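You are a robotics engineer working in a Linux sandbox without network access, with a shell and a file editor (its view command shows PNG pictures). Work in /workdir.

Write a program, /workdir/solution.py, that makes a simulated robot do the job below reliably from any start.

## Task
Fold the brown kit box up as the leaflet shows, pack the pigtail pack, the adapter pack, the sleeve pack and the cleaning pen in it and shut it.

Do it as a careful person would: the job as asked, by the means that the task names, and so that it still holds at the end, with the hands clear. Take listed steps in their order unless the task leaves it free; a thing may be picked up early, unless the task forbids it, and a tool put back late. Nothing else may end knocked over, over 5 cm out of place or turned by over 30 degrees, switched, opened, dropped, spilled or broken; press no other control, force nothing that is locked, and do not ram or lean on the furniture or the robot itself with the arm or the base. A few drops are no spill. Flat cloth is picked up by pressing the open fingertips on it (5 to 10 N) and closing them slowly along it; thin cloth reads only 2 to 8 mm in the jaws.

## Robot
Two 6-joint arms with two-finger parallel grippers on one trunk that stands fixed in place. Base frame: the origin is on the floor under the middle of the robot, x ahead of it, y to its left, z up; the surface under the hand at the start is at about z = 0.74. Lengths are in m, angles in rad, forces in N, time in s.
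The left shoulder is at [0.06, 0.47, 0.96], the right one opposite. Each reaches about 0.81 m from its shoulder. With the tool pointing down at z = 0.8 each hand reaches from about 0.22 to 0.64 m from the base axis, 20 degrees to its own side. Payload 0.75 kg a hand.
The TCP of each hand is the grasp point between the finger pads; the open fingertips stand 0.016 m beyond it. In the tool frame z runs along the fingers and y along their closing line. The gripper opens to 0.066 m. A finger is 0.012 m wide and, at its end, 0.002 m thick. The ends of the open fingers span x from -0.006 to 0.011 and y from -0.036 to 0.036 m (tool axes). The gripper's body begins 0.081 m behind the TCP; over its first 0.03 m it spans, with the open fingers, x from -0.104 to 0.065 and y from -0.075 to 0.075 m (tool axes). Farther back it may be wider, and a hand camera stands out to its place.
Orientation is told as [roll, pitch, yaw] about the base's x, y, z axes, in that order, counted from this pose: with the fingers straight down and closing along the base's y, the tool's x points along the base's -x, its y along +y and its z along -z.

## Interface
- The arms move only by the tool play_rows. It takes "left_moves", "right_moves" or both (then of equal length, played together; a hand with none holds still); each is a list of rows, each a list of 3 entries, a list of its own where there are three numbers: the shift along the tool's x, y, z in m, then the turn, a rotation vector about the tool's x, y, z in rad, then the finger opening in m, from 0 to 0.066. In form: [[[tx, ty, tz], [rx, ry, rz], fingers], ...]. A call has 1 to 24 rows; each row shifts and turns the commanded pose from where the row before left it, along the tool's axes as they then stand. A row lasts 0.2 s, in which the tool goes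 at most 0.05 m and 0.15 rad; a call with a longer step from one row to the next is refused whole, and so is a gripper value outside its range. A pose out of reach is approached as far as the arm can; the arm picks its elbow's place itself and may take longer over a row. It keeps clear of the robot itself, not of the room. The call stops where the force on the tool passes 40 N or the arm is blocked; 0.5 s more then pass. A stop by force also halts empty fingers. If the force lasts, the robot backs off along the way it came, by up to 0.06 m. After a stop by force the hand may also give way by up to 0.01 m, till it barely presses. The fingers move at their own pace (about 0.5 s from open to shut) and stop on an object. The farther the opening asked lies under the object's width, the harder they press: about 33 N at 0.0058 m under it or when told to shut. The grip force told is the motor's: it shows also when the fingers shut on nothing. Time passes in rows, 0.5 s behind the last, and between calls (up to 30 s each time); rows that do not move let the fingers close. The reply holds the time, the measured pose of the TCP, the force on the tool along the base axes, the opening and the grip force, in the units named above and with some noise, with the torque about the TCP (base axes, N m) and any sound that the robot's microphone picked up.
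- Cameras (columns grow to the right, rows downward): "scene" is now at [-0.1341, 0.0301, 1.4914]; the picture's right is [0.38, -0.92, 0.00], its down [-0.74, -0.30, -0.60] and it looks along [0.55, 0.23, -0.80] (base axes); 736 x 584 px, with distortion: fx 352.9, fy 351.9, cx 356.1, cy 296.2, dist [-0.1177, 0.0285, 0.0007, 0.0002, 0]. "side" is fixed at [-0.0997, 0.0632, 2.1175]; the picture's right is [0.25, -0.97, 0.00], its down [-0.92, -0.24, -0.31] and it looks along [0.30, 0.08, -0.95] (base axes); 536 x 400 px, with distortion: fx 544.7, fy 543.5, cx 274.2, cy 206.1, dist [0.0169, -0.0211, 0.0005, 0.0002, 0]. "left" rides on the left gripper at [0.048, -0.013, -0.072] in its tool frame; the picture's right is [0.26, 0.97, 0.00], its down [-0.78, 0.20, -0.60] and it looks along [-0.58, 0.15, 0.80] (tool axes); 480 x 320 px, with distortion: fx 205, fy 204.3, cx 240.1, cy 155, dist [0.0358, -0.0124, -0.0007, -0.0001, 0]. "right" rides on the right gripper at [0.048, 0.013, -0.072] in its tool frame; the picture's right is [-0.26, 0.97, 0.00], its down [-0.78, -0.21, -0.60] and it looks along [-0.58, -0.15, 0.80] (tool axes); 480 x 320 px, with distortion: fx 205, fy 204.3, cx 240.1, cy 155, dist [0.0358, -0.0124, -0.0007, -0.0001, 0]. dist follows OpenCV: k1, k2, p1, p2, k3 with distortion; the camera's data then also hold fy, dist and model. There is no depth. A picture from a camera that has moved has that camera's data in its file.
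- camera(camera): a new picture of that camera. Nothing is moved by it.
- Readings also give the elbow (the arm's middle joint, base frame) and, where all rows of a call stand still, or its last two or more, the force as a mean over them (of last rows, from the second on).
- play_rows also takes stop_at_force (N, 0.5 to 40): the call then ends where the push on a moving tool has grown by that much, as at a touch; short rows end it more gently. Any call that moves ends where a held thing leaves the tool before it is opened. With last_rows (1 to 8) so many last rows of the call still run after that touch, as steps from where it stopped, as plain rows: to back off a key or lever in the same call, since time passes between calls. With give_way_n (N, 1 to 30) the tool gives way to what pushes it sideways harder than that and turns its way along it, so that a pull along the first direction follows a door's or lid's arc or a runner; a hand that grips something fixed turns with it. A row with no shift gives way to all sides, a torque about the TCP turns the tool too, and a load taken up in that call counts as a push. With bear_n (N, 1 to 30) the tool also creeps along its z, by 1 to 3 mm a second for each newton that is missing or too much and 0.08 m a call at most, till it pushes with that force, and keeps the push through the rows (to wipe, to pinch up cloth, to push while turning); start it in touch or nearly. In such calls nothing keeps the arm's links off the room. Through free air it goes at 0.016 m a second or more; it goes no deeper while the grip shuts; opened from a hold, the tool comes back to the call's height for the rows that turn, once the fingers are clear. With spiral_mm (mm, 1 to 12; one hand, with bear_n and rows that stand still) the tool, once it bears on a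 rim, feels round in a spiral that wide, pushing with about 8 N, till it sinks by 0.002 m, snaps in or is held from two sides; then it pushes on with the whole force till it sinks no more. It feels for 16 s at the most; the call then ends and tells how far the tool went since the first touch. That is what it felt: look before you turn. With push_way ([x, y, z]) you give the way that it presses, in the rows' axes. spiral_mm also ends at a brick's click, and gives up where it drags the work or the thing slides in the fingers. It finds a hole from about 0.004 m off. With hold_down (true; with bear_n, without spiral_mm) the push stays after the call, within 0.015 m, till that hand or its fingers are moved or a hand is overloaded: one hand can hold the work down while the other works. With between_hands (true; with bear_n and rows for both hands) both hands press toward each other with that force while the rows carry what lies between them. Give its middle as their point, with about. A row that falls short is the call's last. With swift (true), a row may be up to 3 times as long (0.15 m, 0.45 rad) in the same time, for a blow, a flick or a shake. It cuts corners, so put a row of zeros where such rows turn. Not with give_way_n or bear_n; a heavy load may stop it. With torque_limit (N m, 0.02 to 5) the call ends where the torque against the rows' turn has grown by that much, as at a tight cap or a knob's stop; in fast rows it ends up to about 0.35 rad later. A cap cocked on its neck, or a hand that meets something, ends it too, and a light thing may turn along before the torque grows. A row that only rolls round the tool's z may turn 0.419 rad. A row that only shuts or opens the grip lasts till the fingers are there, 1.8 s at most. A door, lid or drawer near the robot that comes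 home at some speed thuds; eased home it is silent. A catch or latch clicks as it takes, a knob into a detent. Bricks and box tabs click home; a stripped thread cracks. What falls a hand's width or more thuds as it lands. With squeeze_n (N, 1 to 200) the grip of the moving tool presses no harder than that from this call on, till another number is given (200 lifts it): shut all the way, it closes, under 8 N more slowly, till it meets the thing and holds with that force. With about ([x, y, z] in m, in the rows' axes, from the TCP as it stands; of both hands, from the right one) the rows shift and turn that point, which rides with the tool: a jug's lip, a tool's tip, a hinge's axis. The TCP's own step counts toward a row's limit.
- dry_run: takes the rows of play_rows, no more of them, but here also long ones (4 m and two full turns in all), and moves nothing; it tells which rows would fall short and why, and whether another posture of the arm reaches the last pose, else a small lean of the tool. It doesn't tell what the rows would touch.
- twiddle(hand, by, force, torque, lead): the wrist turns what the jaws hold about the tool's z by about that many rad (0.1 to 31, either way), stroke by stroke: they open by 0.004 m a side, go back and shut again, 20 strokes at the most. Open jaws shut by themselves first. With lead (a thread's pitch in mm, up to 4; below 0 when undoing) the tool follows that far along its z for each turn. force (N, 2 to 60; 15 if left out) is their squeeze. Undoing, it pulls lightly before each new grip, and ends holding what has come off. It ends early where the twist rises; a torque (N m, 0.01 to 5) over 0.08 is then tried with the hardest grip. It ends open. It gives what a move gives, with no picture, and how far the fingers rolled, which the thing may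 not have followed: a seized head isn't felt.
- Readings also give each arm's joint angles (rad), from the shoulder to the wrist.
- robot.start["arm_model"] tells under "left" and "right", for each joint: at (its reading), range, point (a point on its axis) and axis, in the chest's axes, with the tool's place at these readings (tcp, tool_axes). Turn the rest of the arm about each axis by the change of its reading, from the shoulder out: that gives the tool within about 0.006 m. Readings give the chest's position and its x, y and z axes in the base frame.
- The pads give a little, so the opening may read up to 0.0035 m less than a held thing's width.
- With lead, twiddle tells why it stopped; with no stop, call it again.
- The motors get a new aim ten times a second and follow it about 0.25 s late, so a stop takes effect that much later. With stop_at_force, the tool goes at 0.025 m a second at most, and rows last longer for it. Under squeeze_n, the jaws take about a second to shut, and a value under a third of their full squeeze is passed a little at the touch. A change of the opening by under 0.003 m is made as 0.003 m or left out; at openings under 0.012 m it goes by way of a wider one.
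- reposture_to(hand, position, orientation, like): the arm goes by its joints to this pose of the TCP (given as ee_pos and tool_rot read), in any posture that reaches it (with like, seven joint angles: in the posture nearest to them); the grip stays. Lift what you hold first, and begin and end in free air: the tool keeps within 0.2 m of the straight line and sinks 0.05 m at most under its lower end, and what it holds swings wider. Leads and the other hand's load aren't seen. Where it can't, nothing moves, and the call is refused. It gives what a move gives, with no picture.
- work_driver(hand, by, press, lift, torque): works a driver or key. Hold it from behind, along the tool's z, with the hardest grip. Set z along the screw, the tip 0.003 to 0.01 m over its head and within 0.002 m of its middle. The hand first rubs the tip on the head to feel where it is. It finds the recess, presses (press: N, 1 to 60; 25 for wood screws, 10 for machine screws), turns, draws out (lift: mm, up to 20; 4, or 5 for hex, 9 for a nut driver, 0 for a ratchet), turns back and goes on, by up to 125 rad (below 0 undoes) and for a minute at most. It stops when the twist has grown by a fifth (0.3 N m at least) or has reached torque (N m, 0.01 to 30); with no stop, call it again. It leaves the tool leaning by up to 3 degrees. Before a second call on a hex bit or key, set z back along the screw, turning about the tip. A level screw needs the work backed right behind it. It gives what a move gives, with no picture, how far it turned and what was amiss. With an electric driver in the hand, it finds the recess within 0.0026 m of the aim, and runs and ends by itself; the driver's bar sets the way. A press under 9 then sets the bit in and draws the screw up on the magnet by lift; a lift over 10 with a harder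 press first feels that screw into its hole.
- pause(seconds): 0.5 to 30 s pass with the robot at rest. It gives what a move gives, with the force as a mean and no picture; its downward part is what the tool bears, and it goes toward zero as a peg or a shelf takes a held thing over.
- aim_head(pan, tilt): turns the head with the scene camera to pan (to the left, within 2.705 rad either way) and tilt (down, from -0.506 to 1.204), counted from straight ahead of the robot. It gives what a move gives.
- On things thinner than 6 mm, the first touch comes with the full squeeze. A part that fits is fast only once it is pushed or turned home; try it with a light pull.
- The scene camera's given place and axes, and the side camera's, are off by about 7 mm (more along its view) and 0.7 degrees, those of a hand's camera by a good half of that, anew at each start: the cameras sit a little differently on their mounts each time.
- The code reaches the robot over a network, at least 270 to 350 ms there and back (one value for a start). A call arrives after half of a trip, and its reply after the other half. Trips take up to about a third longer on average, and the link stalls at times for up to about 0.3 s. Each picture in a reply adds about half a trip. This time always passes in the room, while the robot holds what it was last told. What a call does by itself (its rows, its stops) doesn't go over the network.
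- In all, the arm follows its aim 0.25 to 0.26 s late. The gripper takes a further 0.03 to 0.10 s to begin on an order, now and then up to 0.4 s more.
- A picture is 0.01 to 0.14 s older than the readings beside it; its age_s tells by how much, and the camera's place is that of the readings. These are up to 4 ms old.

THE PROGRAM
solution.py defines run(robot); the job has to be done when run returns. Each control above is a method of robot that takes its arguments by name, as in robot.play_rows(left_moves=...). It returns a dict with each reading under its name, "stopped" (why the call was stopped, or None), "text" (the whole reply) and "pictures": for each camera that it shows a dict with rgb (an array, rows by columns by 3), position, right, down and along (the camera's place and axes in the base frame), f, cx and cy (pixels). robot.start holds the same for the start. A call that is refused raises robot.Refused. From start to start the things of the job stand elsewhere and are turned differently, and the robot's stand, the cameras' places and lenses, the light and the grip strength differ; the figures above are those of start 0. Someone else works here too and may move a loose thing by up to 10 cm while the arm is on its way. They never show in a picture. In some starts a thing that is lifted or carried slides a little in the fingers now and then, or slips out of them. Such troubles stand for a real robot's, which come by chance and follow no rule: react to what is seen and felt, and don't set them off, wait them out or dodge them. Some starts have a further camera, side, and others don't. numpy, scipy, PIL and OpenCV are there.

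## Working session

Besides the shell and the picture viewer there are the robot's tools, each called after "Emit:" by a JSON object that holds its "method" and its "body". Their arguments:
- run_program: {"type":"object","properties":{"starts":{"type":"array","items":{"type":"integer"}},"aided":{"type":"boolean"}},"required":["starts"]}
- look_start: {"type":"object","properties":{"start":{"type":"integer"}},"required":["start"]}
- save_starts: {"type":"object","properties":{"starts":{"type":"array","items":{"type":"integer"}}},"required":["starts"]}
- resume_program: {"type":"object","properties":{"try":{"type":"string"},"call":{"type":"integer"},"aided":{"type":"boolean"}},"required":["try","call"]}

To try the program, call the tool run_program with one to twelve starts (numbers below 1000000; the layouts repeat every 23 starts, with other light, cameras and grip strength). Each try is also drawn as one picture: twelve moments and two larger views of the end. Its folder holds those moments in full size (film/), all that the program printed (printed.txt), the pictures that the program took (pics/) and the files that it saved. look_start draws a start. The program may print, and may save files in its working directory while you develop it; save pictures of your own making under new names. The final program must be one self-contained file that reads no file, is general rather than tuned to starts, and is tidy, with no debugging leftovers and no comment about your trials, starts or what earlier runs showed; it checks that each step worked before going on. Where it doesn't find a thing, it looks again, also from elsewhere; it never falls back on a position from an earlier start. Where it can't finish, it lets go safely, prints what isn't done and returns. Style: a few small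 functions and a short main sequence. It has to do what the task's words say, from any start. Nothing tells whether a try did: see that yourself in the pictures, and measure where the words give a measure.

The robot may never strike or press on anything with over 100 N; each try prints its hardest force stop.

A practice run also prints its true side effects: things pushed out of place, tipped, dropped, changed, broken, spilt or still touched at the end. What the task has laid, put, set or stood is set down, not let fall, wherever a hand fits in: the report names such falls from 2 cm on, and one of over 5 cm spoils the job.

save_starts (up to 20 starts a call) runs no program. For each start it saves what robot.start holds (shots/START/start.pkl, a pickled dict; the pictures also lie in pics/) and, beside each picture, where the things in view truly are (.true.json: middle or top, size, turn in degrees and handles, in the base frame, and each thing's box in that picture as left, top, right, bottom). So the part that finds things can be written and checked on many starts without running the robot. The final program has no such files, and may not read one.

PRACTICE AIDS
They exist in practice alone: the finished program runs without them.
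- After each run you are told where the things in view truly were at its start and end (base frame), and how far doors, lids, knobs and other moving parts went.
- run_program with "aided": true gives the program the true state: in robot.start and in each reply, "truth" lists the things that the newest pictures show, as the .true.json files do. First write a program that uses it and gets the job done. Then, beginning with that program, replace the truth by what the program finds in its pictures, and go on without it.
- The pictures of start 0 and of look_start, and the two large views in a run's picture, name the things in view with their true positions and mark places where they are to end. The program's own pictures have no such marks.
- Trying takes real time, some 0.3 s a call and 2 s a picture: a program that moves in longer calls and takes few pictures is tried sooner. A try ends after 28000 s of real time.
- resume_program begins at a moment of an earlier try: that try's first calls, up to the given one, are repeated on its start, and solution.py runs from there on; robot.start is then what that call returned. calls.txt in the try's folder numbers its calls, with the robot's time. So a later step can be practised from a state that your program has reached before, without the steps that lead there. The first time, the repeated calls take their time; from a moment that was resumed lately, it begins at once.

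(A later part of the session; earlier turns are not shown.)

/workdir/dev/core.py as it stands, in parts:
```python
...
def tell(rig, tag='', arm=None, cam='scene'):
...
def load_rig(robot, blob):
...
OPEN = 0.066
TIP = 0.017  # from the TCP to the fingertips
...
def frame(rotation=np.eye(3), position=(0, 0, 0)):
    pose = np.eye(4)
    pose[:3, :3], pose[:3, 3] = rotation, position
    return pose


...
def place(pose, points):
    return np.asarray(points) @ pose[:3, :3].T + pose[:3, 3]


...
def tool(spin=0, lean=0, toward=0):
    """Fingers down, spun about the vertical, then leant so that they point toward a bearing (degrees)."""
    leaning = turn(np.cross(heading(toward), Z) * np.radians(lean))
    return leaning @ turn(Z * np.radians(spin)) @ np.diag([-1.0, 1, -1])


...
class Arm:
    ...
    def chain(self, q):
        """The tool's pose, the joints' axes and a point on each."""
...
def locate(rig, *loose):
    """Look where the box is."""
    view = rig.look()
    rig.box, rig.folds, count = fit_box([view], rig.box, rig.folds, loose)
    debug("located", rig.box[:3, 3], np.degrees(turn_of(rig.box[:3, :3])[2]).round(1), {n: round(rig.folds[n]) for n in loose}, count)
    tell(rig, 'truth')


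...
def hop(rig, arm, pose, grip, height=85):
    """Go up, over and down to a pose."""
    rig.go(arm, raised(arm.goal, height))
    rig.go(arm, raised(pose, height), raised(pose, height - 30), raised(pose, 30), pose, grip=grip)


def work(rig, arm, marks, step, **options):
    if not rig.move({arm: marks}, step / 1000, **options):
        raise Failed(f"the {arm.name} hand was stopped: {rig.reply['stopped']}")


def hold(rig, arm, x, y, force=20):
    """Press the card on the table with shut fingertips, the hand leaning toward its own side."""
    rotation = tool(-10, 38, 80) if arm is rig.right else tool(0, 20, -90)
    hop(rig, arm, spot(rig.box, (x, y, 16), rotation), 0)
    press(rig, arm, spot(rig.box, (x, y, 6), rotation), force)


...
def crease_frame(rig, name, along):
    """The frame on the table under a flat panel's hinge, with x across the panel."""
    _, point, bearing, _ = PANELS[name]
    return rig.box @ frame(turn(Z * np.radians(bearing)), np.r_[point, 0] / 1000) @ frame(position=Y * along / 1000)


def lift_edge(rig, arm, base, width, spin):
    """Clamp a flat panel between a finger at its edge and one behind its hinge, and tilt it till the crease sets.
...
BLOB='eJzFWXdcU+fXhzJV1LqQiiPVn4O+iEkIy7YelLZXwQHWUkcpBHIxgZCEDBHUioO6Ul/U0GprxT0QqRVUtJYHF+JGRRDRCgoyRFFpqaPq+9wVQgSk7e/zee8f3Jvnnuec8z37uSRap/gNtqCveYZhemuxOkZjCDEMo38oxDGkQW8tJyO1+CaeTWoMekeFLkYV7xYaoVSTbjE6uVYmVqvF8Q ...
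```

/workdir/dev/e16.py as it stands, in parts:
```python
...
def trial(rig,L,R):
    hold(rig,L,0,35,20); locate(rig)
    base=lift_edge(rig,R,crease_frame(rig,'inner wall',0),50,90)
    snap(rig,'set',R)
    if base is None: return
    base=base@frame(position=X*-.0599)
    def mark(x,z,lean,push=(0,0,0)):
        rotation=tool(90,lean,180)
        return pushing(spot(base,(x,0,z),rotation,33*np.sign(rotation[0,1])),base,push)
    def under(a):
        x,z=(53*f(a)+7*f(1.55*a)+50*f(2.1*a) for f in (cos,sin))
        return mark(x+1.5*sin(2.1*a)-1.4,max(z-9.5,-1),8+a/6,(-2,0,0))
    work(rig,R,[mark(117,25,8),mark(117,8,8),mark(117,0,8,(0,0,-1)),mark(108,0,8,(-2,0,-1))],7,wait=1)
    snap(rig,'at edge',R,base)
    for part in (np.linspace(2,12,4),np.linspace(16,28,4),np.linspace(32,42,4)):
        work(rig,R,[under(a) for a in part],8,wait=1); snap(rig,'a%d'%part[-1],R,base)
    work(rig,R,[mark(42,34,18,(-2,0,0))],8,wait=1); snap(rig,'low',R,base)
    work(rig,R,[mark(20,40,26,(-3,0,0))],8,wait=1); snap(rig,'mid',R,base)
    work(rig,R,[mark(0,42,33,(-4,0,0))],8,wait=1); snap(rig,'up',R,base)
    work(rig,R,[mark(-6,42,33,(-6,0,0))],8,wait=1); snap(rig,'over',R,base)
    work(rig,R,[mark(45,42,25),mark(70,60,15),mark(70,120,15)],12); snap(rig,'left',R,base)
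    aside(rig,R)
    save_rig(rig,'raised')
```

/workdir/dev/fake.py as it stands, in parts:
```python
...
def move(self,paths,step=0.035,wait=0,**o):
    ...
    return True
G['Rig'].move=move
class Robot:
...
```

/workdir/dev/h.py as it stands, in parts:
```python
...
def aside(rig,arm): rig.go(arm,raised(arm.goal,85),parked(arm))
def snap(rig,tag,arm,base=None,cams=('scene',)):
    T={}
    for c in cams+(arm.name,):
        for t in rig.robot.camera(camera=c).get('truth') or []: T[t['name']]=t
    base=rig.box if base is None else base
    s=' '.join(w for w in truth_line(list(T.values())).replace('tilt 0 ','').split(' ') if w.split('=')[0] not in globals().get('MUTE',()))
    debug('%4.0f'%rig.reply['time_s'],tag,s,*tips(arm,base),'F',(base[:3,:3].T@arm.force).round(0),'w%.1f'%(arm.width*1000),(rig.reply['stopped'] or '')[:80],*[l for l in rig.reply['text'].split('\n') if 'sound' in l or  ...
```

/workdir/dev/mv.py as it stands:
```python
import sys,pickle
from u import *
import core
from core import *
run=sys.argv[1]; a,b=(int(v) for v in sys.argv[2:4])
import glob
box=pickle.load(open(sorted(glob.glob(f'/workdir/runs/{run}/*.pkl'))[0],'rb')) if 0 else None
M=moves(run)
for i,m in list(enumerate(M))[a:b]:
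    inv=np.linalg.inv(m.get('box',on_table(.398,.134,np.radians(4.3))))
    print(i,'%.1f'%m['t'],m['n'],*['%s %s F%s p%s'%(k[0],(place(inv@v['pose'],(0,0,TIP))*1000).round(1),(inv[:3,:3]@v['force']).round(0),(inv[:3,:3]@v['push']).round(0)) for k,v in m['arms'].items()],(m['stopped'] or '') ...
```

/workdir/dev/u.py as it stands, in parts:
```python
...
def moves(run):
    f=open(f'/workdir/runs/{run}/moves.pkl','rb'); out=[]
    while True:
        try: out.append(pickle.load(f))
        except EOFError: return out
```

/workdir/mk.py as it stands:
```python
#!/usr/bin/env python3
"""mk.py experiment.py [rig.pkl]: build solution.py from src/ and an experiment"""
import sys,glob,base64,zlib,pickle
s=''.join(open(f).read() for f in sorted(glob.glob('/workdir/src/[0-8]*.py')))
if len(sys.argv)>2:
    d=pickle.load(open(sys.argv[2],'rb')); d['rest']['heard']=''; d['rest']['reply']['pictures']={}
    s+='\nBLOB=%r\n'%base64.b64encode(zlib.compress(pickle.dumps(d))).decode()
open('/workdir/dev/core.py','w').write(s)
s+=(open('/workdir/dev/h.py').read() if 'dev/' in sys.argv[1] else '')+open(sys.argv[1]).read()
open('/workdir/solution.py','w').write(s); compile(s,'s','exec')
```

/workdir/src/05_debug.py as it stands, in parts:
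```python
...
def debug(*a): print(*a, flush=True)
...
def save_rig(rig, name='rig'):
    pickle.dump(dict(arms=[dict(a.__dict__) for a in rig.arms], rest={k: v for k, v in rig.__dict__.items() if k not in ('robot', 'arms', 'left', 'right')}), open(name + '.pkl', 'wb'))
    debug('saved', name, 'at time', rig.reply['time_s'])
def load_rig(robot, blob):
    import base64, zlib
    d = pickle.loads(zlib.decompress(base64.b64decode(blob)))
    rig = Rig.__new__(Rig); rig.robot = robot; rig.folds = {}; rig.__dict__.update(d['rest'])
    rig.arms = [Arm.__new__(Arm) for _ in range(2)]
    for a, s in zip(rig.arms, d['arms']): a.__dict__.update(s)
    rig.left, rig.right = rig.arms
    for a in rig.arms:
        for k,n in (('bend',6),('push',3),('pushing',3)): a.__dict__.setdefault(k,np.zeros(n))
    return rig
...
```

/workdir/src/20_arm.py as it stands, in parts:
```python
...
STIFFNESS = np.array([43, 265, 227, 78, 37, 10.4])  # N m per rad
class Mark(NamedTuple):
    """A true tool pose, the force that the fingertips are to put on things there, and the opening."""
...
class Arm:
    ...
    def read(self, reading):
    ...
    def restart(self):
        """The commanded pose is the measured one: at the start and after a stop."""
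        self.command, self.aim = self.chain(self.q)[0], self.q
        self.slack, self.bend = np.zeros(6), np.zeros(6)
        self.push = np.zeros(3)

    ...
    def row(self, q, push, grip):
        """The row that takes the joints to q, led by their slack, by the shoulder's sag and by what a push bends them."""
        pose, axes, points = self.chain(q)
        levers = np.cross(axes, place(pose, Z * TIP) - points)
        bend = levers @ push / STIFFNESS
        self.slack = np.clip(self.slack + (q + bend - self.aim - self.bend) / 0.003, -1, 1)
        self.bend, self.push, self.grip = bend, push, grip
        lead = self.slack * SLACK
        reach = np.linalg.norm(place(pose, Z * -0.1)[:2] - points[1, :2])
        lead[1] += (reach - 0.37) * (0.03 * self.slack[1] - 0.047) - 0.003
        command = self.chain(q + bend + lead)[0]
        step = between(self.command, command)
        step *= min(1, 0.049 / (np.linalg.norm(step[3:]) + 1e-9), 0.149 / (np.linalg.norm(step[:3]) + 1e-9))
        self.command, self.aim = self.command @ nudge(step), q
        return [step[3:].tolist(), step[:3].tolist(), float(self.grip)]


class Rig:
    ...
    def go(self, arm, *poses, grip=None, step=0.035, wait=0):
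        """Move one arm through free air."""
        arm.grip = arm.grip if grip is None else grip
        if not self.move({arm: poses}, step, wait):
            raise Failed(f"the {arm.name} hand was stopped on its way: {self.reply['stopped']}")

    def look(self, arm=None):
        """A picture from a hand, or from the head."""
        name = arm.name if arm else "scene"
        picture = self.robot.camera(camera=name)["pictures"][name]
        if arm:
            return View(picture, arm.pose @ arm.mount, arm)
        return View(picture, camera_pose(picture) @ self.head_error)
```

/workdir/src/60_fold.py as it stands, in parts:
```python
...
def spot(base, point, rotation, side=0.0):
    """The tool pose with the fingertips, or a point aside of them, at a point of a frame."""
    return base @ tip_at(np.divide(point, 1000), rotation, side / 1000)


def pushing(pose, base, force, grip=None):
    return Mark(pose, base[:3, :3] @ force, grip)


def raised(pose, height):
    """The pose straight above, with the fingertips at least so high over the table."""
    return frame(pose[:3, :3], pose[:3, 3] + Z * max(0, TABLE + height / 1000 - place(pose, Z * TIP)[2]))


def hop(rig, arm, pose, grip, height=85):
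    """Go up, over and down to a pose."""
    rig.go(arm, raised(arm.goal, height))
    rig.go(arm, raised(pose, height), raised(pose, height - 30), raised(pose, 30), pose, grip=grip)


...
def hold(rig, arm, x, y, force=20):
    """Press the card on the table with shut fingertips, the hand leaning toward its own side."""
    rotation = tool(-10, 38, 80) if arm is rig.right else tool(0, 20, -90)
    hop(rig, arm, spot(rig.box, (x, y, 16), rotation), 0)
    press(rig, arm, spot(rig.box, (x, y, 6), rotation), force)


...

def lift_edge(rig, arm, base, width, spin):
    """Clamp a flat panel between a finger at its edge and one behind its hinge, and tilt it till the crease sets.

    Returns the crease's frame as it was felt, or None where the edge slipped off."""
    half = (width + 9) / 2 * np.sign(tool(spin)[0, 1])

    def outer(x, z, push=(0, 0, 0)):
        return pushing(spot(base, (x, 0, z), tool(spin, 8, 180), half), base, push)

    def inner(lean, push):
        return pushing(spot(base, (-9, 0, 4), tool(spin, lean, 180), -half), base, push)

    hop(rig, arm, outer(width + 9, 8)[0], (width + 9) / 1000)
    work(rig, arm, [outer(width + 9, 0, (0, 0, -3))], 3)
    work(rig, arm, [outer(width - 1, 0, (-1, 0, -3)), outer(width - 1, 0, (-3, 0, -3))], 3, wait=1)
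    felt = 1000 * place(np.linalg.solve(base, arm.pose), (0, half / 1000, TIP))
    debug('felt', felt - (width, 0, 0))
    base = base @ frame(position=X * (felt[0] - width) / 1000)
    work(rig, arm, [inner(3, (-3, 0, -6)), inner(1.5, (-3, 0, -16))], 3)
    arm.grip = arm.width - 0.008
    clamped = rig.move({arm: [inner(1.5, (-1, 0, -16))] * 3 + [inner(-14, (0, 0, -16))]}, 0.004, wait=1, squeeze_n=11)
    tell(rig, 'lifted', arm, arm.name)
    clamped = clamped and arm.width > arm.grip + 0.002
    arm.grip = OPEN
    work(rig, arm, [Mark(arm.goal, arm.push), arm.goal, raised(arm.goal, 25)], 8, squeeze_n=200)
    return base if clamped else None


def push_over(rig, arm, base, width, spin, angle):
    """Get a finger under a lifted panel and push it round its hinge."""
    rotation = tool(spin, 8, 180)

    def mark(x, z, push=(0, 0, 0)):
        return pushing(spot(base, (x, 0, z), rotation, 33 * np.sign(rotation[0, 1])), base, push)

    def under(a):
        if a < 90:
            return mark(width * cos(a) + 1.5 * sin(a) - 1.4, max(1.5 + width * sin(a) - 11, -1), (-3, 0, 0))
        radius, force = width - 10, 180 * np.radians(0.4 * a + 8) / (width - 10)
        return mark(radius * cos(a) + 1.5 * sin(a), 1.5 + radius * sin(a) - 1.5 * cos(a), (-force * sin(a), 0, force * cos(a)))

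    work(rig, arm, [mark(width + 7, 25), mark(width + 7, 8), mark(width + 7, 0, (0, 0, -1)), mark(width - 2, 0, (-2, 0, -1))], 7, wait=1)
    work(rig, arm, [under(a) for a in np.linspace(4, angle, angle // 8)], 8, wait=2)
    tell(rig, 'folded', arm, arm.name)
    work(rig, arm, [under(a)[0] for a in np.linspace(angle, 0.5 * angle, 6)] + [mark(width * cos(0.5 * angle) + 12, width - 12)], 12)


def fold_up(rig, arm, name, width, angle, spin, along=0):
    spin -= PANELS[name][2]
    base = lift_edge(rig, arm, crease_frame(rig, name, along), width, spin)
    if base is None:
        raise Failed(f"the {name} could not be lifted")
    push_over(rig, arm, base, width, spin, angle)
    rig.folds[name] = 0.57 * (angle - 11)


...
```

Emit:
{"method": "resume_program", "body": {"try": "033_start7", "call": 108, "aided": true}}

```text
start 7: the program ran to its end; ended at 318 s after 39 calls; force stops 0; side effects: kit box is still touched; kit box front is still touched; kit box inner is still touched; picture: runs/036_start7/film.png
truly, at the start (base frame, m): brown kit box middle [0.398, 0.134, 0.741], turned 4.0 degrees; pigtail pack middle [0.546, -0.128, 0.75], turned 83.0 degrees; brown kit box inside top [0.398, 0.136, 0.743], turned 4.0 degrees; adapter pack middle [0.391, -0.226, 0.751], turned 18.0 degrees; sleeve pack middle [0.463, -0.126, 0.749], turned 102.0 degrees; cleaning pen middle [0.318, -0.105, 0.749], turned -67.0 degrees; brown kit box left side middle [0.28, 0.125, 0.741], turned to 0.0 degrees (shut 90.0, open 0.0); brown kit box inner wall middle [0.411, -0.043, 0.741], turned to -0.0 degrees (shut 90.0, open 0.0); brown kit box left back ear middle [0.271, 0.242, 0.741], turned to 0.0 degrees (shut 90.0, open 0.0); brown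 kit box back wall middle [0.389, 0.252, 0.741], turned to -0.0 degrees (shut 90.0, open 0.0); brown kit box left front ear middle [0.289, 0.008, 0.741], turned to -0.0 degrees (shut 90.0, open 0.0); brown kit box wall top middle [0.409, -0.013, 0.741], turned to -0.0 degrees (shut 90.0, open 0.0); brown kit box front wall middle [0.407, 0.016, 0.741], turned to -0.0 degrees (shut 90.0, open 0.0); brown kit box right side middle [0.515, 0.143, 0.741], turned to 0.0 degrees (shut 90.0, open 0.0); brown kit box right back ear middle [0.506, 0.261, 0.741], turned to 0.0 degrees (shut 90.0, open 0.0); brown kit box left lid wing middle [0.272, 0.36, 0.741], turned to 0.0 degrees (shut 90.0, open 0.0)
truly, at the end (base frame, m): brown kit box middle [0.354, 0.194, 0.741], turned 3.0 degrees; pigtail pack middle [0.546, -0.128, 0.75], turned 83.0 degrees; brown kit box inside top [0.354, 0.195, 0.743], turned 3.0 degrees; adapter pack middle [0.391, -0.226, 0.751], turned 18.0 degrees; sleeve pack middle [0.463, -0.126, 0.749], turned 102.0 degrees; cleaning pen middle [0.318, -0.105, 0.749], turned -67.0 degrees; brown kit box inner wall middle [0.362, 0.016, 0.742], turned to 0.3 degrees (shut 90.0, open 0.0); brown kit box wall top middle [0.361, 0.046, 0.742], turned to 1.2 degrees (shut 90.0, open 0.0); brown kit box front wall middle [0.359, 0.075, 0.741], turned to -0.1 degrees (shut 90.0, open 0.0); brown kit box back wall middle [0.348, 0.312, 0.741], turned to 0.0 degrees (shut 90.0, open 0.0); brown kit box left back ear middle [0.275, 0.28, 0.777], turned to 86.5 degrees (shut 90.0, open 0.0); brown kit box right back ear middle [0.423, 0.286, 0.777], turned to 88.3 degrees (shut 90.0, open 0.0); brown kit box left side middle [0.252, 0.189, 0.766], turned to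 67.7 degrees (shut 90.0, open 0.0); brown kit box right side middle [0.455, 0.199, 0.766], turned to 69.2 degrees (shut 90.0, open 0.0); brown kit box right front ear middle [0.432, 0.107, 0.777], turned to 86.8 degrees (shut 90.0, open 0.0); brown kit box left front ear middle [0.284, 0.099, 0.777], turned to 85.0 degrees (shut 90.0, open 0.0)
truly, parts that move: brown kit box left side turns from 90 (shut) to 0 (open) degrees: 0 at the start, 0 to 87.2 on the way, 67.7 at the end; brown kit box inner wall turns from 90 (shut) to 0 (open) degrees: -0 at the start, -0 to 0.5 on the way, 0.3 at the end; brown kit box left back ear turns from 90 (shut) to 0 (open) degrees: 0 at the start, 0 to 165.6 on the way, 86.5 at the end; brown kit box back wall turns from 90 (shut) to 0 (open) degrees: -0 at the start, -0.2 to 0.1 on the way, 0 at the end; brown kit box left front ear turns from 90 (shut) to 0 (open) degrees: -0 at the start, -0 to 164.7 on the way, 85 at the end; brown kit box wall top turns from 90 (shut) to 0 (open) degrees: -0 at the start, -0.1 to 1.2 on the way, 1.2 at the end; brown kit box front wall turns from 90 (shut) to 0 (open) degrees: -0 at the start, -0.8 to -0 on the way, -0.1 at the end; brown kit box right side turns from 90 (shut) to 0 (open) degrees: 0 at the start, 0 to 86.3 on the way, 69.2 at the end
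  242 left box [0.354, 0.194, 0.742] yaw 3.0 tilt 0 | LFe=85 Ls=67 Rs=70  tip [-92.8 -65.   69.6] goal [-91.1 -64.6  70. ] F [-0. -1. -5.] w 41.9 
  257 left box [0.354, 0.194, 0.742] yaw 3.0 tilt 0 | RFe=87 FW=-1 Rs=67 LFe=85 Ls=67  tip [ 89.  -66.2  71.1] goal [ 91.1 -64.6  70. ] F [ 1. -1. -5.] w 41.6 
  272 left box [0.354, 0.194, 0.742] yaw 3.0 tilt 0 | LBe=87 Ls=68 LFe=85 RFe=87  tip [-91.9  65.5  68.7] goal [-91.1  64.6  70. ] F [ 1.  0. -6.] w 42.1 
  287 left box [0.354, 0.194, 0.742] yaw 3.0 tilt 0 | RBe=88 Rs=69 LFe=85 RFe=87 LBe=86  tip [89.6 64.1 71.3] goal [91.1 64.6 70. ] F [ 1. -1. -5.] w 41.6 
located [0.3602 0.1925 0.74  ] 3.1 {'near side': 69, 'far side': 75} 297
  298 truth box [0.354, 0.193, 0.742] yaw 3.0 tilt 0 | LBe=86 RBe=88 Ls=68 LFe=85 Rs=69 
saved ears at time 298.1
located [0.36   0.1924 0.74  ] 3.0 {} 257
  306 truth box [0.354, 0.193, 0.741] yaw 3.0 tilt 0 | LBe=86 RBe=88 Ls=68 Rs=69 LFe=85 RFe=87 
felt [-1.378  -0.496  -0.6466]
FAILED the right hand does not reach [0.369 0.027 0.768]
```

```bash
cd /workdir && cp runs/036_start7/ears.pkl dev/ears7.pkl && grep -n " 29[78]\.[0-9] s" runs/036_start7/calls.txt; python3 - <<'E'
s=open('dev/e16.py').read()
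s=s.replace('''    hold(rig,L,0,35,20); locate(rig)
    base=lift_edge(rig,R,crease_frame(rig,'inner wall',0),50,90)
    snap(rig,'set',R)
    if base is None: return
    base=base@frame(position=X*-.0599)
''','''    base=lift_edge(rig,L,crease_frame(rig,'inner wall',0),50,90)
    snap(rig,'set',L)
    if base is None: return
    hold(rig,L,0,35,20); locate(rig)
    base=crease_frame(rig,'front wall',0)
''').replace("work(rig,R,[mark(117,25,8),mark(117,8,8),","hop(rig,R,mark(119,10,8).pose,OPEN)\n    work(rig,R,[")
open('dev/e16.py','w').write(s)
E
./mk.py dev/e16.py dev/ears7.pkl && dev/fake.py; cat > dev/cp.sh <<'E'
#!/bin/bash
# cp.sh name : copy the newest run's rig and tell the call to resume at
d=$(ls -d /workdir/runs/* | tail -1); cp $d/$1.pkl /workdir/dev/$1${d##*start}.pkl
t=$(grep "saved $1 at" $d/printed.txt | awk '{print $5}'); echo $d; grep " $t s" $d/calls.txt
E
chmod +x dev/cp.sh; dev/cp.sh ears
```

```text
135:135 298.1 s play_rows
136:136 298.4 s camera
ok, about 50 s
/workdir/runs/036_start7
135 298.1 s play_rows
```

Emit:
{"method": "resume_program", "body": {"try": "036_start7", "call": 135, "aided": true}}

```text
start 7: the program ran to its end; ended at 339 s after 26 calls; force stops 0; side effects: kit box is still touched; picture: runs/037_start7/film.png
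truly, at the start (base frame, m): brown kit box middle [0.398, 0.134, 0.741], turned 4.0 degrees; pigtail pack middle [0.546, -0.128, 0.75], turned 83.0 degrees; brown kit box inside top [0.398, 0.136, 0.743], turned 4.0 degrees; adapter pack middle [0.391, -0.226, 0.751], turned 18.0 degrees; sleeve pack middle [0.463, -0.126, 0.749], turned 102.0 degrees; cleaning pen middle [0.318, -0.105, 0.749], turned -67.0 degrees; brown kit box left side middle [0.28, 0.125, 0.741], turned to 0.0 degrees (shut 90.0, open 0.0); brown kit box inner wall middle [0.411, -0.043, 0.741], turned to -0.0 degrees (shut 90.0, open 0.0); brown kit box left back ear middle [0.271, 0.242, 0.741], turned to 0.0 degrees (shut 90.0, open 0.0); brown kit box back wall middle [0.389, 0.252, 0.741], turned to -0.0 degrees (shut 90.0, open 0.0); brown kit box left front ear middle [0.289, 0.008, 0.741], turned to -0.0 degrees (shut 90.0, open 0.0); brown kit box wall top middle [0.409, -0.013, 0.741], turned to -0.0 degrees (shut 90.0, open 0.0); brown kit box front wall middle [0.407, 0.016, 0.741], turned to -0.0 degrees (shut 90.0, open 0.0); brown kit box right side middle [0.515, 0.143, 0.741], turned to 0.0 degrees (shut 90.0, open 0.0); brown kit box right back ear middle [0.506, 0.261, 0.741], turned to 0.0 degrees (shut 90.0, open 0.0); brown kit box left lid wing middle [0.272, 0.36, 0.741], turned to 0.0 degrees (shut 90.0, open 0.0)
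truly, at the end (base frame, m): brown kit box middle [0.353, 0.209, 0.741], turned 3.0 degrees; pigtail pack middle [0.546, -0.128, 0.75], turned 83.0 degrees; brown kit box inside top [0.353, 0.211, 0.743], turned 3.0 degrees; adapter pack middle [0.391, -0.226, 0.751], turned 18.0 degrees; sleeve pack middle [0.463, -0.126, 0.749], turned 102.0 degrees; cleaning pen middle [0.318, -0.105, 0.749], turned -67.0 degrees; brown kit box wall top middle [0.362, 0.062, 0.742], turned to -0.1 degrees (shut 90.0, open 0.0); brown kit box front wall middle [0.36, 0.091, 0.742], turned to 0.7 degrees (shut 90.0, open 0.0); brown kit box left front ear middle [0.284, 0.114, 0.777], turned to 84.8 degrees (shut 90.0, open 0.0); brown kit box inner wall middle [0.364, 0.032, 0.743], turned to 0.0 degrees (shut 90.0, open 0.0); brown kit box back wall middle [0.346, 0.327, 0.741], turned to 0.0 degrees (shut 90.0, open 0.0); brown kit box left back ear middle [0.273, 0.295, 0.777], turned to 86.3 degrees (shut 90.0, open 0.0); brown kit box right back ear middle [0.421, 0.303, 0.777], turned to 88.1 degrees (shut 90.0, open 0.0); brown kit box left side middle [0.252, 0.203, 0.766], turned to 67.7 degrees (shut 90.0, open 0.0); brown kit box right side middle [0.454, 0.216, 0.766], turned to 69.2 degrees (shut 90.0, open 0.0); brown kit box right front ear middle [0.432, 0.124, 0.777], turned to 86.6 degrees (shut 90.0, open 0.0)
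truly, parts that move: brown kit box left side turns from 90 (shut) to 0 (open) degrees: 0 at the start, 0 to 87.2 on the way, 67.7 at the end; brown kit box inner wall turns from 90 (shut) to 0 (open) degrees: -0 at the start, -0 to 8.4 on the way, 0 at the end; brown kit box left back ear turns from 90 (shut) to 0 (open) degrees: 0 at the start, 0 to 165.6 on the way, 86.3 at the end; brown kit box back wall turns from 90 (shut) to 0 (open) degrees: -0 at the start, -0.2 to 0.1 on the way, 0 at the end; brown kit box left front ear turns from 90 (shut) to 0 (open) degrees: -0 at the start, -0 to 164.7 on the way, 84.8 at the end; brown kit box wall top turns from 90 (shut) to 0 (open) degrees: -0 at the start, -0.1 to 8.4 on the way, -0.1 at the end; brown kit box front wall turns from 90 (shut) to 0 (open) degrees: -0 at the start, -0.8 to 6.1 on the way, 0.7 at the end; brown kit box right side turns from 90 (shut) to 0 (open) degrees: 0 at the start, 0 to 86.3 on the way, 69.2 at the end
felt [-4.0179 -1.7611 -0.6159]
  311 lifted box [0.354, 0.204, 0.742] yaw 3.0 tilt 0 | IW=8 WT=8 LFe=85 RFe=87 Ls=68 Rs=69 RBe=88 LBe=86  tip [  -0.7 -161.3    9.2] goal [  -0.  -167.    11.1] F [ 5. -6.  7.] w 54.1 
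 315 set box [0.353, 0.208, 0.742] yaw 3.0 | RFe=87 LFe=85 Rs=69 Ls=68 [   1.4 -198.7   33.7] [   1.3 -134.6   17.9] F [-0. -1. -6.] w66.0 
located [0.359  0.2069 0.74  ] 3.2 {} 252
  322 truth box [0.353, 0.208, 0.741] yaw 3.0 tilt 0 | LBe=86 RBe=88 Ls=68 Rs=69 LFe=85 RFe=87 
 330 at edge box [0.353, 0.208, 0.741] yaw 3.0 | Ls=68 Rs=69 LFe=85 RFe=87 [108.9  -2.5  -0.7] [43.4 -2.1  7.8] F [16. -9.  5.] w66.0 
 334 a12 box [0.353, 0.209, 0.741] yaw 3.0 | IW=6 WT=7 FW=6 Ls=68 Rs=69 LFe=85 RFe=87 [105.   -1.   22.1] [39.8 -1.  32.4] F [ 6. -2. -4.] w66.0 
 337 a28 box [0.353, 0.209, 0.741] yaw 3.0 | FW=1 LFe=85 Ls=68 Rs=69 RFe=87 [69.1 -6.9 64.2] [ 4.9 -7.8 78.8] F [ 12. -10.   0.] w65.8 
FAILED the right hand does not reach [0.365 0.099 0.847]
```

```bash
cd /workdir && python3 - <<'E'
s=open('src/60_fold.py').read()
a=s.index('def lift_edge('); b=s.index('def push_over(')
s=s[:a]+'''def lift_edge(rig, arm, base, width, spin):
    """Clamp a flat panel between a finger on its hinge and one at its edge, and tilt it till the crease sets."""
    def mark(z, lean, force, gap):
        pose = spot(base, (-2, 0, z), tool(spin, lean, 180), -gap / 2 * np.sign(tool(spin)[0, 1]))
        return Mark(pose, -force * Z, gap / 1000)

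    hop(rig, arm, mark(12, 2, 0, width + 10).pose, (width + 10) / 1000)
    work(rig, arm, [mark(4, 2, 0, width + 10), mark(4, 2, 14, width + 10)], 4)
    tell(rig, 'landed', arm, arm.name)
    shut = [mark(4, lean, 16, width + 2)._replace(grip=(width - 6) / 1000) for lean in (2, 2, 2, 2, -15)]
    clamped = rig.move({arm: shut}, 0.004, wait=1, squeeze_n=11) and arm.width > arm.grip + 0.003
    tell(rig, 'lifted', arm, arm.name)
    arm.grip = OPEN
    work(rig, arm, [Mark(arm.goal, arm.push), arm.goal, raised(arm.goal, 25)], 8, squeeze_n=200)
    return clamped


'''+s[b:]
s=s.replace('''    base = lift_edge(rig, arm, crease_frame(rig, name, along), width, spin)
    if base is None:''','''    base = crease_frame(rig, name, along)
    if not lift_edge(rig, arm, base, width, spin):''')
open('src/60_fold.py','w').write(s)
s=open('dev/e16.py').read()
s=s.replace("base=lift_edge(","ok=lift_edge(").replace("if base is None: return","if not ok: return").replace("8+a/6,(-2,0,0)","8+a/3,(-4,0,0)").replace("mark(42,34,18,","mark(42,34,22,").replace("mark(20,40,26,","mark(20,40,29,")
open('dev/e16.py','w').write(s)
E
./mk.py dev/e16.py dev/ears7.pkl && dev/fake.py
```

```text
ok, about 47 s
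```

Emit:
{"method": "resume_program", "body": {"try": "036_start7", "call": 135, "aided": true}}

```text
start 7: the program ran to its end; ended at 359 s after 44 calls; force stops 0; side effects: kit box is still touched; picture: runs/038_start7/film.png
truly, at the start (base frame, m): brown kit box middle [0.398, 0.134, 0.741], turned 4.0 degrees; pigtail pack middle [0.546, -0.128, 0.75], turned 83.0 degrees; brown kit box inside top [0.398, 0.136, 0.743], turned 4.0 degrees; adapter pack middle [0.391, -0.226, 0.751], turned 18.0 degrees; sleeve pack middle [0.463, -0.126, 0.749], turned 102.0 degrees; cleaning pen middle [0.318, -0.105, 0.749], turned -67.0 degrees; brown kit box left side middle [0.28, 0.125, 0.741], turned to 0.0 degrees (shut 90.0, open 0.0); brown kit box inner wall middle [0.411, -0.043, 0.741], turned to -0.0 degrees (shut 90.0, open 0.0); brown kit box left back ear middle [0.271, 0.242, 0.741], turned to 0.0 degrees (shut 90.0, open 0.0); brown kit box back wall middle [0.389, 0.252, 0.741], turned to -0.0 degrees (shut 90.0, open 0.0); brown kit box left front ear middle [0.289, 0.008, 0.741], turned to -0.0 degrees (shut 90.0, open 0.0); brown kit box wall top middle [0.409, -0.013, 0.741], turned to -0.0 degrees (shut 90.0, open 0.0); brown kit box front wall middle [0.407, 0.016, 0.741], turned to -0.0 degrees (shut 90.0, open 0.0); brown kit box right side middle [0.515, 0.143, 0.741], turned to 0.0 degrees (shut 90.0, open 0.0); brown kit box right back ear middle [0.506, 0.261, 0.741], turned to 0.0 degrees (shut 90.0, open 0.0); brown kit box left lid wing middle [0.272, 0.36, 0.741], turned to 0.0 degrees (shut 90.0, open 0.0)
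truly, at the end (base frame, m): brown kit box middle [0.354, 0.2, 0.741], turned 3.0 degrees; pigtail pack middle [0.546, -0.128, 0.75], turned 83.0 degrees; brown kit box inside top [0.354, 0.202, 0.743], turned 3.0 degrees; adapter pack middle [0.391, -0.226, 0.751], turned 18.0 degrees; sleeve pack middle [0.463, -0.126, 0.749], turned 102.0 degrees; cleaning pen middle [0.318, -0.105, 0.749], turned -67.0 degrees; brown kit box back wall middle [0.348, 0.318, 0.741], turned to 0.0 degrees (shut 90.0, open 0.0); brown kit box left back ear middle [0.275, 0.286, 0.777], turned to 86.4 degrees (shut 90.0, open 0.0); brown kit box right back ear middle [0.423, 0.293, 0.777], turned to 88.2 degrees (shut 90.0, open 0.0); brown kit box left side middle [0.252, 0.195, 0.766], turned to 67.7 degrees (shut 90.0, open 0.0); brown kit box right side middle [0.455, 0.205, 0.766], turned to 69.2 degrees (shut 90.0, open 0.0); brown kit box left front ear middle [0.284, 0.106, 0.777], turned to 84.8 degrees (shut 90.0, open 0.0); brown kit box right front ear middle [0.432, 0.114, 0.777], turned to 86.7 degrees (shut 90.0, open 0.0); brown kit box front wall middle [0.36, 0.082, 0.742], turned to 0.0 degrees (shut 90.0, open 0.0); brown kit box wall top middle [0.361, 0.052, 0.742], turned to 5.0 degrees (shut 90.0, open 0.0); brown kit box lid middle [0.343, 0.431, 0.741], turned to -0.0 degrees (shut 90.0, open 0.0)
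truly, parts that move: brown kit box left side turns from 90 (shut) to 0 (open) degrees: 0 at the start, 0 to 67.7 on the way, 67.7 at the end; brown kit box inner wall turns from 90 (shut) to 0 (open) degrees: -0 at the start, -1.6 to 10.3 on the way, -1.6 at the end; brown kit box left back ear turns from 90 (shut) to 0 (open) degrees: 0 at the start, 0 to 86.5 on the way, 86.4 at the end; brown kit box back wall turns from 90 (shut) to 0 (open) degrees: -0 at the start, -0.1 to -0 on the way, 0 at the end; brown kit box left front ear turns from 90 (shut) to 0 (open) degrees: -0 at the start, -0 to 85 on the way, 84.8 at the end; brown kit box wall top turns from 90 (shut) to 0 (open) degrees: -0 at the start, -0.1 to 8.1 on the way, 5 at the end; brown kit box front wall turns from 90 (shut) to 0 (open) degrees: -0 at the start, -0 to 3.8 on the way, 0 at the end; brown kit box right side turns from 90 (shut) to 0 (open) degrees: 0 at the start, 0 to 69.2 on the way, 69.2 at the end
  306 landed box [0.354, 0.193, 0.742] yaw 3.0 tilt 0 | LFe=85 RFe=87 Ls=68 Rs=69 RBe=88 LBe=86  tip [  -1.6 -176.7    0.6] goal [  -0.  -179.4    3. ] F [-4. 10. 22.] w 60.1 
  309 lifted box [0.354, 0.194, 0.742] yaw 2.0 tilt 0 | IW=10 WT=7 LFe=85 RFe=87 Ls=68 Rs=69 RBe=88 LBe=86  tip [  -3.  -170.8    9.6] goal [  -0.  -174.5   10.7] F [ 5. -9.  9.] w 53.8 
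 313 set box [0.353, 0.199, 0.742] yaw 2.0 | RFe=87 LFe=85 Rs=69 Ls=68 [   0.7 -207.3   35. ] [   0.7 -143.8   17.9] F [ 1. -1. -6.] w65.8 
located [0.3596 0.1979 0.74  ] 2.6 {} 258
  321 truth box [0.353, 0.199, 0.741] yaw 2.0 tilt 0 | LBe=86 RBe=88 Ls=68 Rs=69 LFe=85 RFe=87 
 329 at edge box [0.353, 0.199, 0.741] yaw 2.0 | Ls=68 Rs=69 LFe=85 RFe=87 [109.4  -1.   -0.8] [43.9 -0.8  7.8] F [ 16. -10.   5.] w66.0 
 332 a12 box [0.354, 0.2, 0.741] yaw 3.0 | IW=8 WT=8 FW=4 Ls=68 Rs=69 LFe=85 RFe=87 [105.6   0.3  20.7] [40.9  0.  33.6] F [ 5.  1. -4.] w66.0 
 336 a28 box [0.354, 0.2, 0.741] yaw 3.0 | LFe=85 WT=5 IW=-2 Ls=68 Rs=69 RFe=87 [ 62.4 -11.9  67.5] [ -0.  -13.8  88.3] F [-7.  5. -3.] w65.8 
 339 a42 box [0.354, 0.2, 0.741] yaw 3.0 | LFe=85 Ls=68 Rs=69 RFe=87 WT=5 IW=-2 [ 29.1 -13.5  85. ] [-31.5 -15.2 110.5] F [ 4. -2.  1.] w65.8 
 342 low box [0.354, 0.2, 0.741] yaw 3.0 | LFe=85 WT=5 RFe=87 IW=-2 Ls=68 Rs=69 [36.4 -5.9 34.4] [-24.5  -6.9  59.2] F [ 3. -2.  2.] w65.8 
 345 mid box [0.354, 0.2, 0.741] yaw 3.0 | LFe=85 RFe=87 WT=5 Ls=68 Rs=69 IW=-2 [10.5 -8.3 43.7] [-46.7  -9.5  76.2] F [-14.  11.  -4.] w65.8 
 348 up box [0.354, 0.2, 0.741] yaw 3.0 | LFe=85 RFe=87 Ls=68 Rs=69 WT=5 IW=-2 [-14.5 -13.5  46.6] [-69.3 -15.4  82.9] F [12. -8.  3.] w65.8 
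 350 over box [0.354, 0.2, 0.741] yaw 3.0 | LFe=85 Ls=68 Rs=69 RFe=87 WT=5 IW=-2 [-26.2 -25.2  48.1] [-80.7 -28.1  84.8] F [13. -8.  2.] w65.8 
 354 left box [0.354, 0.2, 0.741] yaw 3.0 | Ls=68 Rs=69 LFe=85 RFe=87 WT=5 IW=-2 [ 70.   -0.7 122.3] [  6.4  -0.7 139.2] F [-2.  1. -4.] w65.8 
saved raised at time 358.6
```

```bash
cd /workdir/dev && python3 mv.py 038_start7 0 6 | cut -c1-90; python3 - <<'E'
from u import *
from core import *
rig=load_rig(None,BLOB)
for run in ('033_start7','036_start7','038_start7'):
  for m in moves(run):
    for k in m['n']:
        a=rig.left if k[0]=='l' else rig.right; v=m['arms'][a.name]
        g=place(a.chain(v['aim']+a.offset)[0],Z*TIP); p=place(v['pose'],Z*TIP)
        if not v['push'].any() and p[2]<.765: print(run[:3],k[0],m['n'][k],((p-g)*1000).round(1),((v['q']-v['aim'])*1000).round(1),v['slack'].round(1))
E
```

```text
0 299.1 {'left_moves': 1} l [-94.4 172.8 320.5] F[ 2. -3.  1.] p[0. 0. 0.] r [-129.9 -549.
1 303.2 {'left_moves': 16} l [  -1.5 -177.2   11.8] F[ 1. -1.  2.] p[0. 0. 0.] r [-129.7 -
2 305.5 {'left_moves': 7} l [  -1.6 -176.7    0.6] F[-4. 10. 22.] p[  0.   0. -14.] r [-12
3 309.3 {'left_moves': 10} l [  -3.  -170.8    9.6] F[ 5. -9.  9.] p[  0.   0. -16.] r [-1
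4 312.7 {'left_moves': 9} l [   0.7 -175.5   26.4] F[ 1. -1. -6.] p[0. 0. 0.] r [-129.5 -5
5 314.9 {'left_moves': 2} l [   0.1 -175.6   86.5] F[ 1. -1. -4.] p[0. 0. 0.] r [-129.5 -5
033 l 19 [-1.  -0.9  0.8] [ 0.5  1.6 -5.3  4.9  9.6  1.5] [ 1.  1.  1.  1. -1. -1.]
033 l 9 [-0.1 -3.6 -0.6] [  3.    5.9 -10.1  12.3   3.8  -6.3] [ 1. -1. -1.  1.  1. -1.]
033 r 10 [1.4 1.6 2.5] [  1.5  -0.2  -7.9 -14.9  -0.1   9. ] [ 1.  -1.   0.6 -1.   1.   1. ]
033 l 12 [-1.3 -0.   1.1] [ 3.2 -3.2  1.  -2.7  5.5  5.6] [ 1.   1.   1.  -0.7 -1.   0.9]
033 l 8 [-1.5 -3.4  0.3] [ 6.1  3.4 -8.1  6.1  8.  -1.9] [ 1. -1. -1.  1.  1. -1.]
033 r 19 [-2.9  1.2 -1. ] [  7.   -0.5   2.1 -12.4  -3.4  10.3] [ 1.  1. -1.  1. -1. -1.]
033 l 21 [ 0.2 -0.8 -0.4] [ 3.7  3.6 -4.5 -7.8  3.8  3.9] [ 1.  1.  1. -1. -1.  1.]
033 r 9 [0.3 0.5 1.1] [  1.8  -0.4  -4.4 -11.6   1.6   6.8] [ 1. -1.  1. -1.  1.  1.]
033 l 13 [-3.9 -0.6 -0.3] [ 5.7 -2.7  6.8  2.7  1.2  6.2] [ 1.   1.   1.   1.  -1.   0.9]
033 l 8 [ 0.5 -1.   1. ] [ 1.3 -1.  -3.1 -0.8  2.1  1.3] [-1. -1. -1. -1.  1.  1.]
033 r 16 [-0.9  0.8 -0.5] [  3.3   1.5  -3.7 -16.3   0.2  13.3] [ 1.  1. -1.  1. -1. -1.]
036 l 14 [-0.8  0.2 -0.7] [  5.9   3.3  -3.  -12.2   5.3  12.1] [ 1.   1.   1.  -0.6 -1.   0.9]
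036 l 15 [-2.1  2.7 -0.3] [-0.8 -2.3  5.7 -1.3  8.8  0.9] [-1.   1.   1.  -0.8 -1.  -1. ]
036 l 15 [-2.3 -1.7  1.1] [ 15.   -3.7  -1.3 -10.6   7.5  19.9] [ 1.   1.   1.  -0.3 -1.   0.8]
036 l 15 [-2.9 -0.5  1.7] [ 1.4 -6.8  5.9  5.9  6.3 10.9] [-1.   1.   1.  -0.5 -1.   1. ]
036 r 7 [0.7 2.2 2. ] [ 4.4 -1.6 -4.  -6.9 -7.8 11.4] [ 1.  -1.   0.3 -1.   1.   1. ]
036 l 12 [-3.9 -1.8  0.4] [ 6.5 -3.   4.5  5.2  5.2 -1.2] [ 1.  1.  1.  1. -1. -1.]
036 r 16 [-2.2  1.3 -0.8] [ 5.3  3.2 -3.7 -2.8  3.2  1. ] [ 1.  1.  1.  1. -1. -1.]
038 l 16 [-1.6  2.1  0.9] [ 2.7 -6.8 10.8 -6.8  2.4  8.8] [ 1.  1.  1. -1. -1.  1.]
038 l 10 [-1.   0.8  0.4] [-0.  -4.   5.7  1.9 -2.5  4.9] [-1.  1.  1.  1. -1. -1.]
038 r 17 [-1.9 -0.3  0.9] [ 3.2 -2.5  1.3 -2.9  6.2  3.4] [ 1.  1.  1.  1. -1. -1.]
```

```bash
cd /workdir && python3 - <<'E'
s=open('src/20_arm.py').read()
s=s.replace("        bend = levers @ push / STIFFNESS\n","        bend = levers @ push / STIFFNESS + self.trim\n")
s=s.replace("        self.slack, self.bend = np.zeros(6), np.zeros(6)\n","        self.slack, self.bend, self.trim = np.zeros((3, 6))\n")
s=s.replace('''    def look(self''','''    def settle(self, arm):
        """Take out what a hand in free air misses its goal by."""
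        for _ in range(3):
            miss = np.linalg.norm(place(arm.pose, Z * TIP) - place(arm.goal, Z * TIP))
            debug('miss', round(miss * 1000, 1), (arm.aim - arm.q) * 1000)
            if not 0.001 < miss < 0.015:
                break
            arm.trim = arm.trim + 0.8 * (arm.aim - arm.q)
            self.go(arm, arm.goal)

    def look(self''')
open('src/20_arm.py','w').write(s)
s=open('src/05_debug.py').read()
s=s.replace("(('bend',6),","(('bend',6),('trim',6),")
open('src/05_debug.py','w').write(s)
s=open('src/60_fold.py').read()
s=s.replace('''    rig.go(arm, raised(arm.goal, height))
''','''    rig.go(arm, raised(arm.goal, height))
    arm.trim = np.zeros(6)
''')
s=s.replace("def lift_edge(rig, arm, base, width, spin):","def lift_edge(rig, arm, base, width, spin, behind=4):").replace("pose = spot(base, (-2, 0, z)","pose = spot(base, (-behind, 0, z)")
s=s.replace('''    hop(rig, arm, mark(12, 2, 0, width + 10).pose, (width + 10) / 1000)
''','''    hop(rig, arm, mark(9, 2, 0, width + 10).pose, (width + 10) / 1000)
    rig.settle(arm)
''').replace("mark(4, lean, 16, width + 2)._replace(grip=(width - 6) / 1000)","mark(4, lean, 16, width + behind)._replace(grip=(width + behind - 8) / 1000)")
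open('src/60_fold.py','w').write(s)
E
cat > dev/e16.py <<'E'
MUTE=('LBe','RBe')
def trial(rig,L,R):
    ok=lift_edge(rig,L,crease_frame(rig,'inner wall',0),50,90,0)
    snap(rig,'set',L)
    if not ok: return
    hold(rig,L,0,45,20); locate(rig)
    base=crease_frame(rig,'front wall',0)
    def mark(x,z,lean,push=(0,0,0),grip=66):
        rotation=tool(90,lean,180)
        return pushing(spot(base,(x,0,z),rotation,grip/2*np.sign(rotation[0,1])),base,push,grip/1000)
    hop(rig,R,mark(119,10,8).pose,OPEN); rig.settle(R)
    work(rig,R,[mark(117,0,8,(0,0,-1)),mark(108,0,8,(-2,0,-1))],7,wait=1)
    snap(rig,'at edge',R,base)
    for part in ([(106,5,9),(101,15,12),(90,30,16)],[(76,43,20),(60,53,24)],[(42,67,27),(25,75,30)],[(2,79,33),(-22,76,36)]):
        work(rig,R,[mark(*p,(-3,0,0),np.interp(p[0],(0,40),(42,66))) for p in part],8,wait=1); snap(rig,str(part[-1]),R,base)
    work(rig,R,[mark(20,72,30),mark(70,70,20),mark(70,120,20)],12); snap(rig,'left',R,base)
    aside(rig,R)
    save_rig(rig,'raised')
E
sed -i 's/tool(0, 20, -90)/tool(0, 28, -90)/' src/60_fold.py; sed -i "s/^G\['Rig'\].move=move/G['Rig'].move=move; G['Rig'].settle=lambda *a:None/" dev/fake.py
./mk.py dev/e16.py dev/ears7.pkl && dev/fake.py
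```

```text
ok, about 42 s
```

Emit:
{"method": "resume_program", "body": {"try": "036_start7", "call": 135, "aided": true}}

```text
start 7: the program ran to its end; ended at 356 s after 41 calls; force stops 0; side effects: kit box is still touched; picture: runs/039_start7/film.png
truly, at the start (base frame, m): brown kit box middle [0.398, 0.134, 0.741], turned 4.0 degrees; pigtail pack middle [0.546, -0.128, 0.75], turned 83.0 degrees; brown kit box inside top [0.398, 0.136, 0.743], turned 4.0 degrees; adapter pack middle [0.391, -0.226, 0.751], turned 18.0 degrees; sleeve pack middle [0.463, -0.126, 0.749], turned 102.0 degrees; cleaning pen middle [0.318, -0.105, 0.749], turned -67.0 degrees; brown kit box left side middle [0.28, 0.125, 0.741], turned to 0.0 degrees (shut 90.0, open 0.0); brown kit box inner wall middle [0.411, -0.043, 0.741], turned to -0.0 degrees (shut 90.0, open 0.0); brown kit box left back ear middle [0.271, 0.242, 0.741], turned to 0.0 degrees (shut 90.0, open 0.0); brown kit box back wall middle [0.389, 0.252, 0.741], turned to -0.0 degrees (shut 90.0, open 0.0); brown kit box left front ear middle [0.289, 0.008, 0.741], turned to -0.0 degrees (shut 90.0, open 0.0); brown kit box wall top middle [0.409, -0.013, 0.741], turned to -0.0 degrees (shut 90.0, open 0.0); brown kit box front wall middle [0.407, 0.016, 0.741], turned to -0.0 degrees (shut 90.0, open 0.0); brown kit box right side middle [0.515, 0.143, 0.741], turned to 0.0 degrees (shut 90.0, open 0.0); brown kit box right back ear middle [0.506, 0.261, 0.741], turned to 0.0 degrees (shut 90.0, open 0.0); brown kit box left lid wing middle [0.272, 0.36, 0.741], turned to 0.0 degrees (shut 90.0, open 0.0)
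truly, at the end (base frame, m): brown kit box middle [0.355, 0.207, 0.741], turned 4.0 degrees; pigtail pack middle [0.546, -0.128, 0.75], turned 83.0 degrees; brown kit box inside top [0.355, 0.209, 0.743], turned 4.0 degrees; adapter pack middle [0.391, -0.226, 0.751], turned 18.0 degrees; sleeve pack middle [0.463, -0.126, 0.749], turned 102.0 degrees; cleaning pen middle [0.318, -0.105, 0.749], turned -67.0 degrees; brown kit box back wall middle [0.348, 0.325, 0.741], turned to 0.0 degrees (shut 90.0, open 0.0); brown kit box right back ear middle [0.423, 0.301, 0.777], turned to 88.1 degrees (shut 90.0, open 0.0); brown kit box left back ear middle [0.275, 0.293, 0.777], turned to 86.3 degrees (shut 90.0, open 0.0); brown kit box right side middle [0.456, 0.214, 0.766], turned to 69.2 degrees (shut 90.0, open 0.0); brown kit box left side middle [0.254, 0.201, 0.766], turned to 67.7 degrees (shut 90.0, open 0.0); brown kit box right front ear middle [0.434, 0.122, 0.777], turned to 86.6 degrees (shut 90.0, open 0.0); brown kit box left front ear middle [0.286, 0.112, 0.777], turned to 84.7 degrees (shut 90.0, open 0.0); brown kit box front wall middle [0.362, 0.089, 0.741], turned to -0.0 degrees (shut 90.0, open 0.0); brown kit box wall top middle [0.364, 0.06, 0.742], turned to 8.8 degrees (shut 90.0, open 0.0); brown kit box lid middle [0.34, 0.438, 0.741], turned to -0.0 degrees (shut 90.0, open 0.0)
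truly, parts that move: brown kit box left side turns from 90 (shut) to 0 (open) degrees: 0 at the start, 0 to 67.7 on the way, 67.7 at the end; brown kit box inner wall turns from 90 (shut) to 0 (open) degrees: -0 at the start, -0 to 51.7 on the way, 22.3 at the end; brown kit box left back ear turns from 90 (shut) to 0 (open) degrees: 0 at the start, 0 to 86.5 on the way, 86.3 at the end; brown kit box back wall turns from 90 (shut) to 0 (open) degrees: -0 at the start, -0.1 to -0 on the way, 0 at the end; brown kit box left front ear turns from 90 (shut) to 0 (open) degrees: -0 at the start, -0 to 85 on the way, 84.7 at the end; brown kit box wall top turns from 90 (shut) to 0 (open) degrees: -0 at the start, -0.3 to 27.9 on the way, 8.8 at the end; brown kit box front wall turns from 90 (shut) to 0 (open) degrees: -0 at the start, -0 to 6 on the way, -0 at the end; brown kit box right side turns from 90 (shut) to 0 (open) degrees: 0 at the start, 0 to 69.2 on the way, 69.2 at the end
miss 2.8 [ -5.247    7.2453 -11.4466   9.216   -1.007  -12.2556]
miss 3.0 [-2.8407 -4.7266 12.6225  0.0552 -3.3659  3.5799]
miss 5.3 [ 4.4831 -4.8705 -6.431  -3.4686  4.8944  2.2229]
  308 landed box [0.354, 0.193, 0.742] yaw 3.0 tilt 0 | RFe=87 LFe=85 Rs=69 Ls=68 RBe=88 LBe=86  tip [   1.3 -181.     1. ] goal [  -0.  -181.4    3. ] F [ 3. -4. 19.] w 59.8 
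  312 lifted box [0.354, 0.196, 0.742] yaw 2.0 tilt 0 | IW=11 WT=5 RFe=87 LFe=85 Rs=69 Ls=68 RBe=88 LBe=86  tip [  -1.1 -172.4    9.5] goal [  -0.  -175.5   10.5] F [  6. -10.   7.] w 47.6 
 315 set box [0.353, 0.203, 0.742] yaw 2.0 | RFe=87 LFe=85 Rs=69 Ls=68 [   3.  -210.7   37.9] [   3.  -147.3   20.3] F [ 2. -4. -6.] w65.8 
located [0.3591 0.2023 0.74  ] 2.2 {} 243
  323 truth box [0.353, 0.203, 0.741] yaw 2.0 tilt 0 | RBe=88 LBe=86 Rs=69 Ls=68 RFe=87 LFe=85 
miss 2.1 [-1.3555 -9.3369 11.8167  3.6132 -8.8439  0.2125]
miss 1.6 [-1.6656 -2.6565  7.0205  4.1893 -0.8183  0.3434]
miss 1.2 [-1.4963  3.6142 -3.4088  4.2237  3.9469 -3.9069]
 334 at edge box [0.353, 0.204, 0.741] yaw 2.0 | Rs=69 LFe=85 Ls=68 RFe=87 [108.8  -3.3  -0.4] [43.4 -3.1  8.3] F [15. -9.  5.] w66.0 
 338 (90, 30, 16) box [0.355, 0.207, 0.741] yaw 3.0 | IW=12 WT=13 FW=3 LFe=85 Rs=69 Ls=68 RFe=87 [99.8  3.6 27.8] [36.   4.5 44.6] F [ 3.  2. -1.] w66.0 
 341 (60, 53, 24) box [0.355, 0.207, 0.741] yaw 4.0 | IW=23 WT=9 LFe=85 RFe=87 Rs=69 Ls=68 [57.8  3.4 60.7] [-2.1  3.1 88.4] F [ 2.  1. -3.] w66.0 
 344 (25, 75, 30) box [0.355, 0.207, 0.741] yaw 4.0 | LFe=85 Rs=69 Ls=68 RFe=87 WT=9 IW=22 [14.8 -9.6 79. ] [-33.9 -10.3 108.2] F [ 6. -4.  2.] w56.7 
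 347 (-22, 76, 36) box [0.355, 0.207, 0.741] yaw 4.0 | LFe=85 Rs=69 Ls=68 RFe=87 WT=9 IW=22 [-31.7 -11.8  79.1] [-66.1 -12.1 104.8] F [11. -8.  1.] w42.9 
 351 left box [0.355, 0.207, 0.741] yaw 4.0 | Rs=69 Ls=68 IW=22 LFe=85 WT=9 RFe=87 [ 73.    0.6 120.6] [ 11.    1.1 143.3] F [-2.  1. -5.] w66.0 
saved raised at time 355.7
```

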